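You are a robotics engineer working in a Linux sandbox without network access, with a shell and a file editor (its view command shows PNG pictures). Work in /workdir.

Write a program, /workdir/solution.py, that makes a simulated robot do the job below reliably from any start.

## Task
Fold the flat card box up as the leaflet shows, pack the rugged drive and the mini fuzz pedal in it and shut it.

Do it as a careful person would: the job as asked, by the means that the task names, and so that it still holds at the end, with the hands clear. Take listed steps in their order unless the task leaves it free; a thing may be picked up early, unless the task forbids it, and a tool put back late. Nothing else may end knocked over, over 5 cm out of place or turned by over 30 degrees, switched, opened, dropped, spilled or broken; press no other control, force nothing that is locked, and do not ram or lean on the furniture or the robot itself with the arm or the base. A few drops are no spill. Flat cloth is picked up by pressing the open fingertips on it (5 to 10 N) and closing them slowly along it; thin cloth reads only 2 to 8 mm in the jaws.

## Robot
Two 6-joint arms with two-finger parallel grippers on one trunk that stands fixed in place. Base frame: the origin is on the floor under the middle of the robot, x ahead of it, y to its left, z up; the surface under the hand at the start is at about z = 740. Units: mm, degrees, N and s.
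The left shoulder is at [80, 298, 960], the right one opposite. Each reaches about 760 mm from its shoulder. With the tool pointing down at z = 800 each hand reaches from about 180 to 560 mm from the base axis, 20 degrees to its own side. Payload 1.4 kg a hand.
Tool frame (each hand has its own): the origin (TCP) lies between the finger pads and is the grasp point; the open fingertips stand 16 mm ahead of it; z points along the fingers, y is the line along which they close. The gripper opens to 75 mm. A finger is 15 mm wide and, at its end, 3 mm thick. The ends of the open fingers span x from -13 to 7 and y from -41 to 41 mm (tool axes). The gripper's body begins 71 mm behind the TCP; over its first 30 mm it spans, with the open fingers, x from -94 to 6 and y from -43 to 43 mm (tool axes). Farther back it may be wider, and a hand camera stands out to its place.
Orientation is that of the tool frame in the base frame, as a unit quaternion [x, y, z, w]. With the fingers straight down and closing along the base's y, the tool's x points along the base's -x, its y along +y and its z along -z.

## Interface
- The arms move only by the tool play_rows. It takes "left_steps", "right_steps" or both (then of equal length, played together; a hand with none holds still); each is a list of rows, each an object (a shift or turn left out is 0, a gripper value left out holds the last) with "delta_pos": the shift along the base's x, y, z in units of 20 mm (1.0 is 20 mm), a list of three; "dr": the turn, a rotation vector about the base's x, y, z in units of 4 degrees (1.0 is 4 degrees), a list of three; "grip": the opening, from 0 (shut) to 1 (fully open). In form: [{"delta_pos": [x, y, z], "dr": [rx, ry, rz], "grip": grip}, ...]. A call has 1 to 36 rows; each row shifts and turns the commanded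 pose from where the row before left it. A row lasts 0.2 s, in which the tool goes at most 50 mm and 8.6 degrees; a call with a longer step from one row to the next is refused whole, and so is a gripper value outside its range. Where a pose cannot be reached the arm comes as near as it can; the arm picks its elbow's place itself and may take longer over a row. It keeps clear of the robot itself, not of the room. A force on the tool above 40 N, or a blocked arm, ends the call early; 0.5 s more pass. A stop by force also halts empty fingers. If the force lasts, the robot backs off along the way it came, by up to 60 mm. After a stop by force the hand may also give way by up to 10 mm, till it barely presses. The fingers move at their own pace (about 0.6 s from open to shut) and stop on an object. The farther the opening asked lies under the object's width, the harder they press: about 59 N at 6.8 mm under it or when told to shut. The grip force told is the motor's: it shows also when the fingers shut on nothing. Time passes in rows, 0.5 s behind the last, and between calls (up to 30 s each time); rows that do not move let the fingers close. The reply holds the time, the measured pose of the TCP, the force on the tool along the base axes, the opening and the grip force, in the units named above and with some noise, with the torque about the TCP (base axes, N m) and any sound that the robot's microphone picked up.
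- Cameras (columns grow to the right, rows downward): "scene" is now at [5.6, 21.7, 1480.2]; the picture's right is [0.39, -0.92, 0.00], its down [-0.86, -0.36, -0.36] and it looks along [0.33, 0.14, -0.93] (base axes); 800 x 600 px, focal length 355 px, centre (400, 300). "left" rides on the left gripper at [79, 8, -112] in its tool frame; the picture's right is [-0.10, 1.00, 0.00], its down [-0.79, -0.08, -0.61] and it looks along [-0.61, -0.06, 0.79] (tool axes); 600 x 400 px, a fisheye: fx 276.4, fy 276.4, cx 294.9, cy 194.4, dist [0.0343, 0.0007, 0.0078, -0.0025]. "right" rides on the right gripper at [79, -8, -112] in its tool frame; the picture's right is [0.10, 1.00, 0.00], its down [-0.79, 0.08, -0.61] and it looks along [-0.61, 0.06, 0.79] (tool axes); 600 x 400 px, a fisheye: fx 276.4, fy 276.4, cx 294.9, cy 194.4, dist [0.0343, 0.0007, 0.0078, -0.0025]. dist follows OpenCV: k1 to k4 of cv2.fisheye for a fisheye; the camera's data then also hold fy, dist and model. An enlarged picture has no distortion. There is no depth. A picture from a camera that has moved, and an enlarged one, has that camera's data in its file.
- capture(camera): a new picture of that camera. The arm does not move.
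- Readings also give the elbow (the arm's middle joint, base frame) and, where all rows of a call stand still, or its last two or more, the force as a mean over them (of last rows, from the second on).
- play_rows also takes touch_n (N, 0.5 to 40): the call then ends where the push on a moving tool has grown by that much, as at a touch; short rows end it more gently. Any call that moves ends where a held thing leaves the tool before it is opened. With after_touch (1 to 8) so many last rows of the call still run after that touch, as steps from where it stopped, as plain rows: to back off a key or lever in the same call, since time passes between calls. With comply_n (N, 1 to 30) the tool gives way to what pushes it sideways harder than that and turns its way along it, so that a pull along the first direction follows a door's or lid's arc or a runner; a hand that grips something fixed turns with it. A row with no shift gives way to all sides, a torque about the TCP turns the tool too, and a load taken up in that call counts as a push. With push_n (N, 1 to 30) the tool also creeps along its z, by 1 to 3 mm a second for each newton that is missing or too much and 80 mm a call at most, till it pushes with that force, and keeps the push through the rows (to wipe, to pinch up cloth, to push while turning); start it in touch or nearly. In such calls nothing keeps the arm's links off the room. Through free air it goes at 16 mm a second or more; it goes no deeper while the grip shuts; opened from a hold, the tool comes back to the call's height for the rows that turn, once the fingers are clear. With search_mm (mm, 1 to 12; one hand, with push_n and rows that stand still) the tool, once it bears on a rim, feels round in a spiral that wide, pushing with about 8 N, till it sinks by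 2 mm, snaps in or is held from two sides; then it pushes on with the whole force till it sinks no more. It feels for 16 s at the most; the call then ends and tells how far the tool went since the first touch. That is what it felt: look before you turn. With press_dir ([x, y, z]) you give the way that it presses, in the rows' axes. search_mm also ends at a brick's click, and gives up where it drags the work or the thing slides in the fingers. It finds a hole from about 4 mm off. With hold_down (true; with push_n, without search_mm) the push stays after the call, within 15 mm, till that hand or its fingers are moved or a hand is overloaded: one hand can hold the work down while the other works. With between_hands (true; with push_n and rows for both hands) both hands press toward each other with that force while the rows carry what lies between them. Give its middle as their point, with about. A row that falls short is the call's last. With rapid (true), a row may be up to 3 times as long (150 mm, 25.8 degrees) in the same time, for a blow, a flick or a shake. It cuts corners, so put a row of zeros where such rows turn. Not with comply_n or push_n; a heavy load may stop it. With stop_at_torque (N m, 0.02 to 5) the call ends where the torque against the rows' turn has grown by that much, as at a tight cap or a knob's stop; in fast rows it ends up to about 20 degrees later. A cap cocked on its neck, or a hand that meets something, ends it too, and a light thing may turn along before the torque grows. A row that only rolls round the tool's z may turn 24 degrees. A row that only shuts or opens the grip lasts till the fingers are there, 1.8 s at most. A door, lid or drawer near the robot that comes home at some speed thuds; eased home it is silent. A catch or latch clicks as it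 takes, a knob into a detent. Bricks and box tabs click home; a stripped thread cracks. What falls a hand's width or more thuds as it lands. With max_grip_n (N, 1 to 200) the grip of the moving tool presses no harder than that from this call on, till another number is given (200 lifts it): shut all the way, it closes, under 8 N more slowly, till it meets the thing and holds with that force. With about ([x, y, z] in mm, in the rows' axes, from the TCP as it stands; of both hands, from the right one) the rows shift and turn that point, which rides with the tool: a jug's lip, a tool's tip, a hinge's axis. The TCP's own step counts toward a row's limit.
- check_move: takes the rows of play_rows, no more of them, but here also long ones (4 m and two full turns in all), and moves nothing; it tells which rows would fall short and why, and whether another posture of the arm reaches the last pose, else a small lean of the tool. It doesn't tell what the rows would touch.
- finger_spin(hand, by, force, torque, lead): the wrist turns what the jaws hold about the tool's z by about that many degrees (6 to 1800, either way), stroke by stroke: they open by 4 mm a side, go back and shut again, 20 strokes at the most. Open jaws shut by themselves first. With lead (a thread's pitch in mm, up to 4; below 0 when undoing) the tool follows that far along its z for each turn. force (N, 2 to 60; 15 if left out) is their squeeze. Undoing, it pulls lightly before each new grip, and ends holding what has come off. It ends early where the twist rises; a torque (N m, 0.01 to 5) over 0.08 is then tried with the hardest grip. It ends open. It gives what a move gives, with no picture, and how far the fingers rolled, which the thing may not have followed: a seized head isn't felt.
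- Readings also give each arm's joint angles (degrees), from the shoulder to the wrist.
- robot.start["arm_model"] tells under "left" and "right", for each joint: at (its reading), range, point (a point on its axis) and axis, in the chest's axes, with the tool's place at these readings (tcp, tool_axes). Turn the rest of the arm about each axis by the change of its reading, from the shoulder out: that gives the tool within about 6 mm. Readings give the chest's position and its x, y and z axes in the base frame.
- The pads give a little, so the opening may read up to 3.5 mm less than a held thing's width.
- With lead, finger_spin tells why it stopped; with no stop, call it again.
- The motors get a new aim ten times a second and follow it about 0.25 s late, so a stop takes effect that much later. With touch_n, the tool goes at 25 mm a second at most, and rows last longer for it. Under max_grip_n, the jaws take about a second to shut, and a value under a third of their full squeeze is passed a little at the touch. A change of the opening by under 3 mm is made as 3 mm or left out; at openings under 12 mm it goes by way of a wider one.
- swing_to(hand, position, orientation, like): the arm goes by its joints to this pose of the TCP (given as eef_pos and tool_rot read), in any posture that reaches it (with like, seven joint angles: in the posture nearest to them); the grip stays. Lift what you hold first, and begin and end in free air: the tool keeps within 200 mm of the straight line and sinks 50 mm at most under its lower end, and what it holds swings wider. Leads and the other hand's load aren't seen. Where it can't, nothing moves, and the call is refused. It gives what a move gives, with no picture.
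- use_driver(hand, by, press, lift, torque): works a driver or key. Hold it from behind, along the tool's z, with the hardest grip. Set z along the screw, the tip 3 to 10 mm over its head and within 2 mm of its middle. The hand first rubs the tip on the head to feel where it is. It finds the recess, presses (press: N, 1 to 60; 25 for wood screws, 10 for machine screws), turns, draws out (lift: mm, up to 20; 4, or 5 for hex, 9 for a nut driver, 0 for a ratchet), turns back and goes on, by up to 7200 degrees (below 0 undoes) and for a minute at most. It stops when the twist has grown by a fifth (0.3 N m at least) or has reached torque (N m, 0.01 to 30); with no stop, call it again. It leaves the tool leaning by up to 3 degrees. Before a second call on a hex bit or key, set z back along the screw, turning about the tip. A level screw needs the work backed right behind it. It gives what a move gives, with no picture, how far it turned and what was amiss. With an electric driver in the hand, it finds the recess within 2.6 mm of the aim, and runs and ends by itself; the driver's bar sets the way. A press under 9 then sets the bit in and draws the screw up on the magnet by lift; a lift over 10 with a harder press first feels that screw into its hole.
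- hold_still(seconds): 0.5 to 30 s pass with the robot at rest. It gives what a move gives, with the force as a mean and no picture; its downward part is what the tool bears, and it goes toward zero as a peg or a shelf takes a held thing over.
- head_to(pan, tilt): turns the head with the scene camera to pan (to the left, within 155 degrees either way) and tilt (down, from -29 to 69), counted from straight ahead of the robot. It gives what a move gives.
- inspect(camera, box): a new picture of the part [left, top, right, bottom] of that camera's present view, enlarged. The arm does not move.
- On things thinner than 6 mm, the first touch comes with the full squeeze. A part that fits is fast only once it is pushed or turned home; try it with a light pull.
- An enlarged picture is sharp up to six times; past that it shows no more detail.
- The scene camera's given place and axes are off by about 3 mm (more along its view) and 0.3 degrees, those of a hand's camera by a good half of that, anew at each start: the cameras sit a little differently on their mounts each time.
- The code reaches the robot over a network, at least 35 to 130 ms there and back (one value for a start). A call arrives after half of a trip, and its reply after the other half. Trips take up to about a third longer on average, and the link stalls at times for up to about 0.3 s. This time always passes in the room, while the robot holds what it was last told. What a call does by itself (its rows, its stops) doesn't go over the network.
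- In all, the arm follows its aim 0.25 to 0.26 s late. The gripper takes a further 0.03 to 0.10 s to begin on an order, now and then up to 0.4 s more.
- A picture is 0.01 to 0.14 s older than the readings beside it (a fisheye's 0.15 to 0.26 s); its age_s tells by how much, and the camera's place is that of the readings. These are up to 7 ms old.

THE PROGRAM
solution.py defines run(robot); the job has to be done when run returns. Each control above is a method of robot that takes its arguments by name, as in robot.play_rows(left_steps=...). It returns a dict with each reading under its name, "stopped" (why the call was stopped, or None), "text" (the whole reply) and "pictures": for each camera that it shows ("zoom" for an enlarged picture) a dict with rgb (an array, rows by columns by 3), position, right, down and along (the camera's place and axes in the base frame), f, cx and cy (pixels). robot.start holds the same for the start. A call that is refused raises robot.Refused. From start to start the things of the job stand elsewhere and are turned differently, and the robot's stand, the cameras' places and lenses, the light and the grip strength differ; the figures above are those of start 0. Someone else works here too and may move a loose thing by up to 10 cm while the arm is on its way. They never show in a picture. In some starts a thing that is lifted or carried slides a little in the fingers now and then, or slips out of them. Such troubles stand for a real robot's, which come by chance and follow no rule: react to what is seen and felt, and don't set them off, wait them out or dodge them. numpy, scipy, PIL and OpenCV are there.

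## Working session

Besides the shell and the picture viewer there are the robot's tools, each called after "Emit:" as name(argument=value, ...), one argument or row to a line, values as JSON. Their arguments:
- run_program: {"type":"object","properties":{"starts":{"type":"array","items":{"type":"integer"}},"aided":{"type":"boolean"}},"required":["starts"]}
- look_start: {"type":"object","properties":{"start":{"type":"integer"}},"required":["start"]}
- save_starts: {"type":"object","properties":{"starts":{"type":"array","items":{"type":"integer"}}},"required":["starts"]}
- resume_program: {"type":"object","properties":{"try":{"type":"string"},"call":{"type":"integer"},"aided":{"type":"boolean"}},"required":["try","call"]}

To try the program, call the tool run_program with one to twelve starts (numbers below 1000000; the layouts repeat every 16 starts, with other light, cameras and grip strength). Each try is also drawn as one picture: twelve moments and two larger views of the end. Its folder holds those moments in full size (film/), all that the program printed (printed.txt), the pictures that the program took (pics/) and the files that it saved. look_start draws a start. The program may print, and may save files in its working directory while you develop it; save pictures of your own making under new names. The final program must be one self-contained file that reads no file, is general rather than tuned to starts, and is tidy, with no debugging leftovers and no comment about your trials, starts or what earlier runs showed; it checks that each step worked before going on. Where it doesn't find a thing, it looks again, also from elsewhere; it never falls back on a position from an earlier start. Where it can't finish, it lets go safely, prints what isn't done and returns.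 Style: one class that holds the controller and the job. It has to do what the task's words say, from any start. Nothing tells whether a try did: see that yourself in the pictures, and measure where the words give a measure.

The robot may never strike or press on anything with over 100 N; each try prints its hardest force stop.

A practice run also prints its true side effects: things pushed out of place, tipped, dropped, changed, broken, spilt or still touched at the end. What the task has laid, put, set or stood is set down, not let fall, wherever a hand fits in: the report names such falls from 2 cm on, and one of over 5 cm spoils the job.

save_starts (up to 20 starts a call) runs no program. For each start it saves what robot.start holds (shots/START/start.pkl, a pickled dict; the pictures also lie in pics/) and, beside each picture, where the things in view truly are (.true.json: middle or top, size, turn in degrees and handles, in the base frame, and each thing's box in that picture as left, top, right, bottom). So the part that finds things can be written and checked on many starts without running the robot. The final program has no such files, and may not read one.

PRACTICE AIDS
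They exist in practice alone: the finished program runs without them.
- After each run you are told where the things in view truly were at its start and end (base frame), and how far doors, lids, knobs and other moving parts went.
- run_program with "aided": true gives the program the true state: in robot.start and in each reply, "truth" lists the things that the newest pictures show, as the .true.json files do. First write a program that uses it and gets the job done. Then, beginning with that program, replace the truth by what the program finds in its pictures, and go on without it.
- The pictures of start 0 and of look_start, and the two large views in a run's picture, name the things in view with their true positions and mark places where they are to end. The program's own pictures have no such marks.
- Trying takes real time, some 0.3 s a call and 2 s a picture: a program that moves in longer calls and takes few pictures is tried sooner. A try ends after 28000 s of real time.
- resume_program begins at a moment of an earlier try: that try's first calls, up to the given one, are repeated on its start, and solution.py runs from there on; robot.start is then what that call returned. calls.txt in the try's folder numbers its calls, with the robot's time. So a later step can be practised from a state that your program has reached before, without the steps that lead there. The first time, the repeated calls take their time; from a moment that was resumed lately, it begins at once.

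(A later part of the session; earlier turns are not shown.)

```bash
cd /workdir && ls dev && wc -l dev/[a-z]_*.py && cat dev/a_math.py dev/b_card.py
```

```text
a_math.py
b_card.py
box0.py
c_ctrl.py
cal4.pkl
chk2.pkl
chk3.pkl
d_job.py
dry.py
e1.py
e10.py
e11.py
e12.py
e2.py
e3.py
e4.py
e5.py
e6.py
e7.py
e8.py
e9.py
lib0.py
mk.py
mont.py
old_job1.txt
show.sh
t1.py
t10.py
t11.py
t2.py
t3.py
t4.py
t5.py
t6.py
t7.py
t8.py
t9.py
z_dev.py
  140 dev/a_math.py
   67 dev/b_card.py
  362 dev/c_ctrl.py
  137 dev/d_job.py
   84 dev/z_dev.py
  790 total
import cv2
import numpy as np
from scipy.ndimage import gaussian_filter1d, map_coordinates
from scipy.optimize import least_squares
from scipy.spatial.transform import Rotation

TABLE = 740.0
CARD = 3.0
HANDS = ('left', 'right')
SIGN = {'left': 1, 'right': -1}
OTHER = {'left': 'right', 'right': 'left'}
UP = np.array([0.0, 0.0, 1.0])
DOWN = np.diag([-1.0, 1.0, -1.0])
MIRROR = np.diag([1.0, -1.0, 1.0])

# The arm: six joints in degrees, the right arm being the mirror image of the left one.
JOINT_LOW = np.array([-148.0, -88, 19, -88, 2, -118])
JOINT_HIGH = np.array([173.0, 118, 175, 88, 178, 118])
STIFFNESS = np.array([80.0, 80, 80, 10, 10, 10])
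BACKLASH = np.array([0.18, 0.07, 0.0, 0.14, 0.15, 0.14])
WRIST_TO_TCP = np.array([44.0, 0.0, 166.3])
TCP_TO_TIP = np.array([-3.0, 0.0, 16.0])
FLEX = np.array([0.3, 0.3, 0.15])
HAND_HULL = np.array([[89, 0, -145, 29], [-55, 0, -205, 48], [0, 50, -97, 18], [0, -50, -97, 18], [-82, 0, -105, 45],
                      [4, 0, 0, 23], [-3, 0, -56, 34], [4, 0, 0, 23], [-3, 0, -56, 34]])
BODY_CORNER = np.array([146.0, 859.0])


def turn(vector):
    """Rotation matrix of a rotation vector in degrees."""
    return cv2.Rodrigues(np.radians(np.asarray(vector, float)))[0]


def turn_of(matrix):
    return Rotation.from_matrix(matrix).as_rotvec(degrees=True)


def rx(angle):
    return turn([angle, 0, 0])


def ry(angle):
    return turn([0, angle, 0])


def rz(angle):
    return turn([0, 0, angle])


def cosd(angle):
    return np.cos(np.radians(angle))


def sind(angle):
    return np.sin(np.radians(angle))


def atand(y, x):
    return np.degrees(np.arctan2(y, x))


def wrap(angle, period=360):
    return (angle + period / 2) % period - period / 2


def links(hand, q):
    """Shoulder, elbow, the two wrist points and the TCP, and the tool's axes."""
    axes = rz(-q[0])
    points = [np.array([60.0, 300.0, 960.0]) + axes @ [20, 0, 0]]
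    for angle, link in ((q[1], [0, 0, 264]), (q[2] - 90, [245, 0, 60]), (q[3] - 90, [0, 0, -74])):
        axes = axes @ ry(angle)
        points.append(points[-1] + axes @ link)
    axes = axes @ rx(q[4] - 90) @ rz(q[5]) @ DOWN
    points = np.array(points + [points[-1] + axes @ WRIST_TO_TCP])
    if hand == 'right':
        return points @ MIRROR, MIRROR @ axes @ MIRROR
    return points, axes


def forward(hand, q):
    points, axes = links(hand, q)
    return points[-1], axes


def inverse(hand, tcp, axes):
    """Joint angles for a TCP pose; NaN where the arm is too short."""
    if hand == 'right':
        tcp, axes = MIRROR @ tcp, MIRROR @ axes @ MIRROR
    wrist = tcp - axes @ WRIST_TO_TCP - [60, 300, 960]
    swing = -atand(wrist[1], wrist[0])
    m = rz(swing) @ axes @ DOWN
    pitch, roll, spin = atand(m[0, 2], m[2, 2]), atand(-m[1, 2], np.hypot(m[1, 0], m[1, 1])), atand(m[1, 0], m[1, 1])
    x, _, z = rz(swing) @ wrist - [20, 0, 0] + ry(pitch) @ [0, 0, 74]
    reach, upper, fore = np.hypot(x, z), 264.0, np.hypot(245, 60)
    if not 30 < reach < upper + fore:
        return np.full(6, np.nan)
    lift = atand(x, z) - np.degrees(np.arccos((upper**2 + reach**2 - fore**2) / (2 * upper * reach)))
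    bend = 180 + atand(60, 245) - np.degrees(np.arccos((upper**2 + fore**2 - reach**2) / (2 * upper * fore)))
    return np.array([swing, lift, bend, pitch - lift - bend + 180, roll + 90, spin])


def jacobian(hand, q):
    """Millimetres of the fingertip for each degree of a joint."""
    def tip(angles):
        tcp, axes = forward(hand, angles)
        return tcp + axes @ TCP_TO_TIP
    here = tip(q)
    return np.array([(tip(q + step) - here) / 0.01 for step in 0.01 * np.eye(6)]).T


def friction(q):
    """Degrees by which the joints trail their commands; the shoulder's grows with the weight that it bears."""
    points, axes = links('left', np.r_[0, q[1:]])
    x = points[:, 0] - points[0, 0]
    load = 9.81e-3 * (1.47 * x[1] / 2 + 0.98 * (x[1] + x[2]) / 2 + 0.87 * x[3] + 0.7 * (x[3] + 75 * axes[0, 2]))
    return np.array([0.41, 0.5 + 0.125 * abs(load), 1.1, 1.3, 1.0, 0.85])


def body_gap(tip, axes, gap=0):
    """Distance between a hand and the robot's trunk."""
    hull = tip + HAND_HULL[:, :3] @ axes.T + np.outer([0] * 5 + [1, 1, -1, -1], gap / 2 * axes[:, 1])
    return (np.linalg.norm(np.maximum(hull[:, ::2] - BODY_CORNER, 0), axis=1) - HAND_HULL[:, 3]).min()


def project(camera, points):
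    """Pixel indices of points in the base frame."""
    x, y, z = np.moveaxis((np.asarray(points, float) - camera['position']) @ camera['axes'], -1, 0)
    if camera.get('model') == 'fisheye':
        radius = np.hypot(x, y) + 1e-9
        angle = np.minimum(np.arctan2(radius, z), 1.6)
        scale = angle * np.polyval(np.r_[camera['dist'][::-1], 1], angle**2) / radius
    else:
        scale = 1 / np.maximum(z, 1.0)
    return np.stack([camera['cx'] - 0.5 + camera['f'] * x * scale,
                     camera['cy'] - 0.5 + camera.get('fy', camera['f']) * y * scale], -1)


def sample(image, pixels, outside=0.0):
    return map_coordinates(image, [pixels[..., 1], pixels[..., 0]], order=1, cval=outside)


# The blank, in the box's frame: x from the floor's middle toward the lid, y to the left, z up.
def both_sides(half):
    return half + [(x, -y) for x, y in half[::-1]]


def blank_panels():
    """name: (parent, point on the crease, axis of the crease, outline)."""
    panels = {
        'floor': (None, None, None, both_sides([(66.6, 91.4), (-66.6, 91.4)])),
        'front': ('floor', (-66.6, 0), (0, 1), both_sides([(-66.6, 93.4), (-110.5, 93.4)])),
        'top': ('front', (-109.8, 0), (0, 1), both_sides([(-110.5, 89.5), (-116.4, 89.5)])),
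        'inner': ('top', (-116.4, 0), (0, 1), both_sides(
            [(-116.4, 89.3), (-157.7, 86.4), (-157.7, 68), (-160.7, 66), (-160.7, 35), (-157.7, 33)])),
        'back': ('floor', (66.6, 0), (0, -1), both_sides([(110.5, 92), (66.6, 92)])),
        'lid': ('back', (109.6, 0), (0, -1), both_sides([(233.6, 88), (110.5, 88)])),
        'flap': ('lid', (232.6, 0), (0, -1), both_sides([(268.6, 72), (233.6, 83)])),
    }
    for hand, s in SIGN.items():
        def own(outline):
            return [(x, s * y) for x, y in outline[::s]]
        panels[hand + ' side'] = ('floor', (0, s * 91.4), (s, 0), own(
            [(64, 91.4), (64, 135), (-64, 135), (-64, 91.4)]))
        panels[hand + ' front ear'] = (hand + ' side', (-63.1, 0), (0, 1), own(
            [(-64, 95), (-64, 133.4), (-99.5, 133.4), (-119.3, 123), (-119.3, 95)]))
        panels[hand + ' back ear'] = (hand + ' side', (63.1, 0), (0, -1), own(
            [(115, 95), (115, 123), (94.5, 133.4), (64, 133.4), (64, 95)]))
        panels[hand + ' wing'] = ('lid', (0, s * 87.1), (s, 0), own(
            [(227.5, 87.1), (214, 122.6), (156, 122.6), (145, 118), (134, 112), (124.5, 104), (118.5, 95),
             (116.5, 87.1)]))
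    return panels


PANELS = blank_panels()


def blank_rim():
    """Points along the flat blank's outline that have open table beside them, and their outward normals."""
    outlines = [np.float32(panel[3]) for panel in PANELS.values()]
    points, normals = [], []
    for outline in outlines:
        for a, b in zip(np.roll(outline, 1, 0), outline):
            length = np.linalg.norm(b - a)
            along = (b - a) / length
            normal = np.array([along[1], -along[0]])
            for run in np.arange(2.5, length - 2, 4):
                point = a + run * along
                if all(cv2.pointPolygonTest(other, (point + gap * normal).tolist(), False) < 0
                       for other in outlines for gap in (1, 5, 9)):
                    points.append([*point, 0])
                    normals.append([*normal, 0])
    return np.array(points), np.array(normals)


RIM, RIM_NORMALS = blank_rim()


def finger_reach(axes, way, depth):
    """How far the shut fingers stand out from their tip along a direction, within depth of the tip."""
    return max((axes @ [x, y, -up]) @ way for up in (0, depth)
               for x in (6.2 + 0.07 * up, -6.2 - 0.7 * up) for y in (3 + 0.3 * up, -3 - 0.3 * up))


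def lean(tilt, toward, spin=0):
    """Tool axes: spun about the vertical, then tilted so that the fingers point toward that heading."""
    return rz(toward) @ ry(-tilt) @ rz(spin - toward) @ DOWN
```

```bash
cd /workdir && cat dev/c_ctrl.py
```

```text
class BoxPacker:
    def __init__(self, robot):
        self.robot = robot
        self.now = robot.start
        self.heard = ''
        self.aim = {hand: self.read_pose(hand) for hand in HANDS}
        self.opening = {hand: 75.0 for hand in HANDS}
        self.push = {hand: np.zeros(3) for hand in HANDS}
        self.planned, self.sent = {}, {}
        self.way = {hand: np.zeros(6) for hand in HANDS}
        self.drag = {hand: np.ones(6) for hand in HANDS}
        self.doubt = {hand: np.diag([0.3] * 3 + [0.01] * 3 + [0.1**2] * 6) for hand in HANDS}
        self.eased = {hand: True for hand in HANDS}
        self.errors = {hand: np.zeros(15) for hand in HANDS}
        self.sightings = {hand: [] for hand in HANDS}
        self.scene_shift = np.zeros(3)
        self.overview = None
        self.box = None
        self.folds = {name: 0.0 for name in PANELS if name != 'floor'}

    # ---- readings

    def call(self, name, **arguments):
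        reply = getattr(self.robot, name)(**arguments)
        if 'left_eef_pos' in reply:
            self.now = reply
        return reply

    def read_pose(self, hand):
        return np.array(self.now[hand + '_eef_pos']), Rotation.from_quat(self.now[hand + '_tool_rot']).as_matrix()

    def joints(self, hand):
        told = np.delete(self.now[hand + '_joint angles'], 2)
        fine = inverse(hand, *self.read_pose(hand))
        return fine if np.all(abs(fine - told) < 1) else told

    def true_tcp(self, hand, q, way, errors):
        tcp, axes = forward(hand, q + errors[:6] - BACKLASH * way)
        return tcp + errors[6:9], axes

    def tip(self, hand):
        """Where the point between the fingertips truly is, and the tool's axes."""
        tcp, axes = self.true_tcp(hand, self.joints(hand), self.way[hand], self.errors[hand])
        return tcp + axes @ TCP_TO_TIP, axes

    def joints_for(self, hand, tip, axes):
        errors = self.errors[hand]
        return inverse(hand, tip - axes @ TCP_TO_TIP - errors[6:9], axes) - errors[:6]

    def reaches(self, hand, tip, axes, margin=3):
        q = self.joints_for(hand, tip, axes)
        return bool(np.all(q > JOINT_LOW + margin) and np.all(q < JOINT_HIGH - margin) and q[2] > 22 + 2 * margin
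                    and body_gap(tip, axes) > 2 * margin)

    def bearing(self, hand, at):
        return atand(at[1] - SIGN[hand] * 300, at[0] - 60)

    def leaning(self, hand, points, least=0):
        """The tool leaning along the arm just enough to reach all these points."""
        bearing = self.bearing(hand, np.mean(points, 0))
        for tilt in range(least, 51, 5):
            axes = lean(tilt, bearing, bearing)
            if all(self.reaches(hand, point, axes, 7) for point in points):
                return axes
        return None

    # ---- motion

    def lead(self, hand, q, way, push):
        """How far each joint's command must lie ahead of it to overcome its friction and to give the push."""
        ahead = friction(q) * self.drag[hand] * way
        if push.any():
            ahead += np.degrees(np.degrees(jacobian(hand, q).T @ push) / 1000 / STIFFNESS)
        return ahead

    def learn(self, hand, wanted, way):
        """Kalman update of the commanded pose and the joints' friction from where a free move ended."""
        q = self.joints(hand)
        tcp, axes = forward(hand, q)
        ahead = [forward(hand, q + step) for step in 0.01 * np.eye(6)]
        rates = np.array([np.r_[at - tcp, turn_of(turned @ axes.T)] for at, turned in ahead]).T / 0.01
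        slid = abs(way) == 1
        model = np.c_[np.linalg.inv(rates), -np.diag(friction(q) * way)][slid]
        noise = np.diag(np.array([0.12, 0.2, 0.25, 0.3, 0.2, 0.2])[slid]**2)
        gain = self.doubt[hand] @ model.T @ np.linalg.inv(model @ self.doubt[hand] @ model.T + noise)
        change = gain @ np.clip(q - wanted, -2.5, 2.5)[slid]
        self.doubt[hand] -= gain @ model @ self.doubt[hand]
        self.aim[hand] = self.aim[hand][0] + change[:3], turn(change[3:6]) @ self.aim[hand][1]
        self.drag[hand] += change[6:]

    def move(self, speed=40, spin=25, free=False, by_joints=False, options=None, **paths):
        """Take the hands through their waypoints together; speed and spin are in mm and degrees a second.

        A waypoint holds any of: at (fingertip), axes, gap (opening, mm) and push (force, N)."""
        paths = {hand: path if isinstance(path, list) else [path] for hand, path in paths.items()}
        state, track = {}, {hand: [] for hand in paths}
        for hand in paths:
            at, axes = self.planned[hand][:2] if self.push[hand].any() else self.tip(hand)
            state[hand] = dict(at=at, axes=axes, gap=self.opening[hand], push=self.push[hand])
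        for k in range(max(map(len, paths.values()))):
            goals = {hand: {**state[hand], **(path[k] if k < len(path) else {})} for hand, path in paths.items()}
            seconds = 0
            for hand, goal in goals.items():
                seconds = max(seconds, np.linalg.norm(goal['at'] - state[hand]['at']) / speed, goal.pop('seconds', 0),
                              np.linalg.norm(turn_of(goal['axes'] @ state[hand]['axes'].T)) / spin,
                              abs(goal['gap'] - state[hand]['gap']) / 100,
                              np.linalg.norm(goal['push'] - state[hand]['push']) / 25)
            count = max(1, int(np.ceil(seconds / 0.2 - 0.2)))
            for hand, goal in goals.items():
                old = state[hand]
                swing = turn_of(goal['axes'] @ old['axes'].T)
                ends = [self.joints_for(hand, end['at'], end['axes']) for end in (old, goal)]
                for part in np.arange(1, count + 1) / count:
                    at, gap, push = (old[key] + part * (goal[key] - old[key]) for key in ('at', 'gap', 'push'))
                    q = (ends[0] + part * (ends[1] - ends[0]) if by_joints
                         else self.joints_for(hand, at, turn(part * swing) @ old['axes']))
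                    if not (np.all(q > JOINT_LOW - 2) and np.all(q < JOINT_HIGH + 2)):
                        raise RuntimeError(f'the {hand} hand does not reach {np.round(at)} {q}')
                    track[hand].append((q, gap, push))
            state = goals
        for steps in track.values():
            steps += steps[-1:] * (2 if speed > 80 else 1 if free else 0)
        reply = self.play(track, free, options or {})
        for hand, goal in state.items():
            self.planned[hand] = goal['at'], goal['axes'], track[hand][-1][0]
        return reply

    def play(self, track, free, options):
        """Send joint tracks as rows, each joint led by its friction. An idle arm is eased into its friction."""
        commands, ends = {}, {}
        count = max(map(len, track.values()))
        for hand in HANDS:
            q = self.joints(hand)
            if hand in track:
                slack, way = self.way[hand], np.zeros(6)
                last = q - BACKLASH * slack
                if self.push[hand].any():
                    last, way = self.planned[hand][2], slack * (not self.eased[hand])
                commands[hand] = []
                for q, gap, push in track[hand]:
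                    way, slack = (np.clip(old + (q - last) / 0.08, -1, 1) for old in (way, slack))
                    last, motor = q, q + BACKLASH * slack
                    commands[hand].append((motor + self.lead(hand, q, way, push), gap))
                ends[hand] = motor, way
                self.way[hand], self.push[hand], self.eased[hand] = slack, push, False
            elif not self.eased[hand]:
                commands[hand] = [(q + self.lead(hand, q, np.zeros(6), self.push[hand]), self.opening[hand])] * count
                self.eased[hand] = True
        rows = {hand: [] for hand in commands}
        for k in range(count):
            steps = {}
            for hand in commands:
                tcp, axes = forward(hand, np.clip(commands[hand][k][0], JOINT_LOW + 0.5, JOINT_HIGH - 0.5))
                while body_gap(tcp + axes @ TCP_TO_TIP, axes, max(commands[hand][k][1], self.opening[hand])) < 5:
                    tcp[0] += 1
                steps[hand] = tcp - self.aim[hand][0], turn_of(axes @ self.aim[hand][1].T)
                self.aim[hand] = tcp, axes
            parts = 1 + int(max(max(np.linalg.norm(shift) / 49, np.linalg.norm(swing) / 8.5)
                                for shift, swing in steps.values()))
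            for hand, (shift, swing) in steps.items():
                row = dict(delta_pos=(shift / parts / 20).tolist(), dr=(swing / parts / 4).tolist())
                gap = commands[hand][k][1]
                if gap != self.sent.get(hand):
                    row['grip'] = float(np.clip(gap / 75, 0, 1))
                    self.opening[hand] = self.sent[hand] = gap
                rows[hand] += [row] * parts
        for first in range(0, max(map(len, rows.values())), 36):
            reply = self.call('play_rows', **{hand + '_steps': rows[hand][first:first + 36] for hand in rows}, **options)
            if reply['stopped']:
                for hand in HANDS:
                    self.aim[hand], self.eased[hand] = self.read_pose(hand), False
                    self.doubt[hand] += np.diag([30.0] * 3 + [1.0] * 3 + [0] * 6)
                self.sent = {}
                return reply
            for hand in rows:
                if hand + ' hand out of reach' in reply['text']:
                    self.anchor(hand)
                    ends.pop(hand, None)
        for hand in rows:
            self.doubt[hand] += np.diag([0.15] * 3 + [0.001] * 3 + [0] * 6)
            if free and hand in ends:
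                self.learn(hand, *ends[hand])
        return reply

    def anchor(self, hand):
        """After rows that fell short the commanded pose is unknown: command the present one outright."""
        tcp, axes = self.aim[hand] = self.read_pose(hand)
        self.eased[hand] = False
        try:
            self.call('swing_to', hand=hand, position=tcp.tolist(), like=list(self.now[hand + '_joint angles']),
                      orientation=Rotation.from_matrix(axes).as_quat().tolist())
        except self.robot.Refused:
            self.doubt[hand] += np.diag([100.0] * 3 + [9.0] * 3 + [0] * 6)

    def go(self, hand, at, axes, gap=None, speed=60, spin=30, by_joints=False, within=None, push=None):
        """Move through free air; with within, correct until the fingertip is that near."""
        point = dict(at=np.asarray(at, float), axes=axes, gap=self.opening[hand] if gap is None else gap,
                     push=np.zeros(3))
        self.move(speed, spin, True, by_joints, **{hand: dict(point)})
        for _ in range(3 if within else 0):
            if np.linalg.norm(self.tip(hand)[0] - at) < within:
                break
            self.move(speed, spin, True, **{hand: dict(point, seconds=0.4)})

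    def follow(self, hand, points, within=3.5, most=6, speed=20):
        """Go through waypoints against a load, pushing up to most N harder where the fingertip stays behind."""
        extra = 0
        for point in points:
            force = np.linalg.norm(point['push'])
            way = point['push'] / force
            for _ in range(4):
                self.move(speed, **{hand: dict(point, push=max(force + extra, 0.5) * way)})
                lack = (point['at'] + FLEX * self.push[hand] - self.tip(hand)[0]) @ way
                extra = np.clip(extra + np.clip(0.2 * lack, -1.5, 1.5), -force, most)
                if lack < within:
                    break
            self.note('   follow', _, 'lack', lack, (point['at'] - self.tip(hand)[0]), 'push', np.linalg.norm(self.push[hand]))
        return lack

    def park(self, *hands):
        self.move(200, 40, True, True, **{hand: dict(at=np.array([250.0, SIGN[hand] * 380, 960]), axes=DOWN)
                                          for hand in hands})

    # ---- the box's frame

    def on_box(self, x, y, z=0.0):
        return np.array([*self.box[:2], TABLE]) + rz(self.box[2]) @ [x, y, z]

    def in_box(self, point):
        return (np.asarray(point) - [*self.box[:2], TABLE]) @ rz(self.box[2])

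    def spot(self, at, axes, gap=0, finger=0, push=(0, 0, 0), **more):
        """A waypoint from the box's frame; finger +1 or -1 puts that one of the open fingers at the point."""
        axes = rz(self.box[2]) @ axes
        return dict(at=self.on_box(*at) - finger * gap / 2 * axes[:, 1], axes=axes, gap=gap,
                    push=rz(self.box[2]) @ push, **more)

    # ---- pictures

    def picture(self, reply, name):
        camera = dict(reply['pictures'][name])
        u, _, v = np.linalg.svd(np.array([camera['right'], camera['down'], camera['along']]).T)
        camera.update(axes=u @ v, position=np.array(camera['position'], float))
        rgb = camera['rgb'].astype(np.float32)
        camera['light'] = rgb.mean(-1)
        camera['warmth'] = (rgb[..., 0] - rgb[..., 2]) / (camera['light'] + 15)
        return camera

    def look(self, at=None, span=300):
        """A picture from the head: the whole view, or an enlarged one span mm high round a point."""
        if at is None:
            camera = self.overview = self.picture(self.call('capture', camera='scene'), 'scene')
        else:
            view = self.overview
            half = np.clip(span / 2 * view['f'] / ((at - view['position']) @ view['axes'][:, 2]), 50, 290)
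            half = np.array([half * 4 / 3, half])
            middle = np.clip(project(view, at), half, [800, 600] - half)
            frame = [int(value) for value in (*(middle - half), *(middle + half))]
            camera = self.picture(self.call('inspect', camera='scene', box=frame), 'zoom')
        return dict(camera, position=camera['position'] + self.scene_shift)

    def fit_rim(self, camera, place, count, radii):
        """Fit count numbers, with which place(numbers, points) puts the flat blank into the picture."""
        numbers = np.zeros(count)
        for radius in radii:
            here = place(numbers, RIM)
            facing = ((camera['position'] - here) * (place(numbers, RIM + RIM_NORMALS) - here)).sum(1) > 0
            rim = RIM + np.where(facing, 0, CARD)[:, None] * UP
            pixels = project(camera, place(numbers, rim))
            along = project(camera, place(numbers, rim + np.cross(UP, RIM_NORMALS))) - pixels
            normals = along[:, ::-1] * [-1, 1] / (np.linalg.norm(along, axis=1)[:, None] + 1e-9)
            steps = np.arange(-radius - 3, radius + 3.1, 0.5)
            lines = pixels[:, None] + normals[:, None] * steps[:, None]
            drop = np.nan_to_num(-gaussian_filter1d(sample(camera['warmth'], lines, np.nan), 1.5, axis=1, order=1))
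            drop *= np.roll(sample(camera['light'], lines), -5, 1) > 50
            best = drop[:, 6:-6].argmax(1) + 6
            before, peak, after = (drop[np.arange(len(best)), best + k] for k in (-1, 0, 1))
            found = (peak > 0.025) & (peak > before) & (peak > after)
            if found.sum() < 40:
                return None
            offset = steps[best] + 0.25 * (before - after) / (before - 2 * peak + after - 1e-9)
            edges, normals, rim = (pixels + normals * offset[:, None])[found], normals[found], rim[found]
            fit = least_squares(
                lambda x: np.r_[((project(camera, place(x, rim)) - edges) * normals).sum(1), 0.02 * x],
                numbers, loss='cauchy', f_scale=radius / 8)
            numbers = fit.x
        return numbers, int((abs(fit.fun[:-count]) < 0.8).sum()), np.linalg.inv(fit.jac.T @ fit.jac)

    def refine_blank(self, with_height=False):
        camera = self.look(self.on_box(50, 0), 560)
        box = self.box

        def place(x, points):
            return points @ rz(box[2] + x[2]).T + [box[0] + x[0], box[1] + x[1], TABLE + x[3:].sum()]
        fit = self.fit_rim(camera, place, 4 if with_height else 3, (24, 14, 8, 4, 4))
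        if fit is None or fit[1] < 110:
            return False
        self.box = box + fit[0][:3]
        self.scene_shift[2] -= fit[0][3:].sum()
        return True

    def hand_view(self, hand):
        """A picture from a hand, placed where that camera truly is as far as the arm's errors are known."""
        camera = self.picture(self.call('capture', camera=hand), hand)
        tcp, axes = forward(hand, self.joints(hand))
        camera['arm'] = self.joints(hand), self.way[hand].copy(), (camera['position'] - tcp) @ axes, axes.T @ camera['axes']
        camera['position'], camera['axes'] = self.camera_pose(hand, camera['arm'], self.errors[hand])
        return camera

    def camera_pose(self, hand, arm, errors):
        q, way, mount, mount_axes = arm
        tcp, axes = self.true_tcp(hand, q, way, errors)
        return tcp + axes @ (mount + errors[9:12]), axes @ turn(errors[12:]) @ mount_axes

    def sight_blank(self, hand):
        """Learn the arm's errors from where its camera sees the flat blank."""
        camera = self.hand_view(hand)
        eye, origin, heading = camera['position'], self.on_box(0, 0), rz(self.box[2])
        first = np.zeros(3)
        if len(self.sightings[hand]) < 2:
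            warmth = cv2.GaussianBlur(np.clip(camera['warmth'], 0, 0.7), (0, 0), 3)
            inner, outer = ((RIM[::2] + side * RIM_NORMALS[::2]) @ heading.T + origin - eye for side in (-9, 9))
            grid = np.stack(np.meshgrid(*[np.arange(-8, 8.1, 2)] * 3), -1).reshape(-1, 3)
            first = max(grid, key=lambda x: np.nansum(sample(warmth, project(camera, inner @ turn(x) + eye), np.nan)
                                                      - sample(warmth, project(camera, outer @ turn(x) + eye), np.nan)))

        def place(x, points):
            return (points @ heading.T + origin - eye - x[:3]) @ turn(first + x[3:]) + eye
        fit = self.fit_rim(camera, place, 6, (20, 14, 9, 6, 4, 4))
        if fit is None or fit[1] < 70:
            return False
        x, _, spread = fit
        weight = np.linalg.cholesky(np.linalg.inv(spread + np.diag([0.6**2] * 3 + [0.17**2] * 3))).T
        self.sightings[hand].append((camera['arm'], eye + x[:3], turn(first + x[3:]) @ camera['axes'], weight))
        usual = np.array([1, 1.5, 1.5, 4, 4, 4, 6, 6, 2, 1.7, 1.7, 1.7, 0.2, 0.2, 0.2])

        def misfit(errors):
            parts = [errors / usual]
            for arm, position, axes, weight in self.sightings[hand]:
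                at, model_axes = self.camera_pose(hand, arm, errors)
                parts.append(weight @ np.r_[position - at, turn_of(axes @ model_axes.T)])
            return np.concatenate(parts)
        self.errors[hand] = least_squares(misfit, self.errors[hand], loss='soft_l1', f_scale=2).x
        self.note('sight', hand, fit[1], x, first)
        return True

    def calibrate(self, hand):
        s = SIGN[hand]
        for x, y, z, tilt, roll, spin in ((0, 70, 130, 20, 0, 0), (20, 70, 80, 25, -25, 80), (-20, 90, 60, 10, -20, 30),
                                          (40, 20, 70, 40, 0, 0), (40, 60, 70, 20, 20, -30), (0, 0, 80, 30, 15, -80),
                                          (-50, 40, 70, 10, -15, -40), (60, 60, 70, 30, 10, 60)):
            at = self.on_box(x, s * y, z)
            bearing = atand(at[1] - s * 300, at[0] - 60)
            for more in (0, 10, 20, 30):
                axes = rz(bearing) @ ry(-tilt - more) @ rx(s * roll) @ rz(s * spin) @ DOWN
                if tilt + more <= 50 and self.reaches(hand, at, axes, 8):
                    self.go(hand, at, axes, 0, 150, 40, by_joints=True)
                    self.call('hold_still', seconds=0.5)
                    self.sight_blank(hand)
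                    break
```

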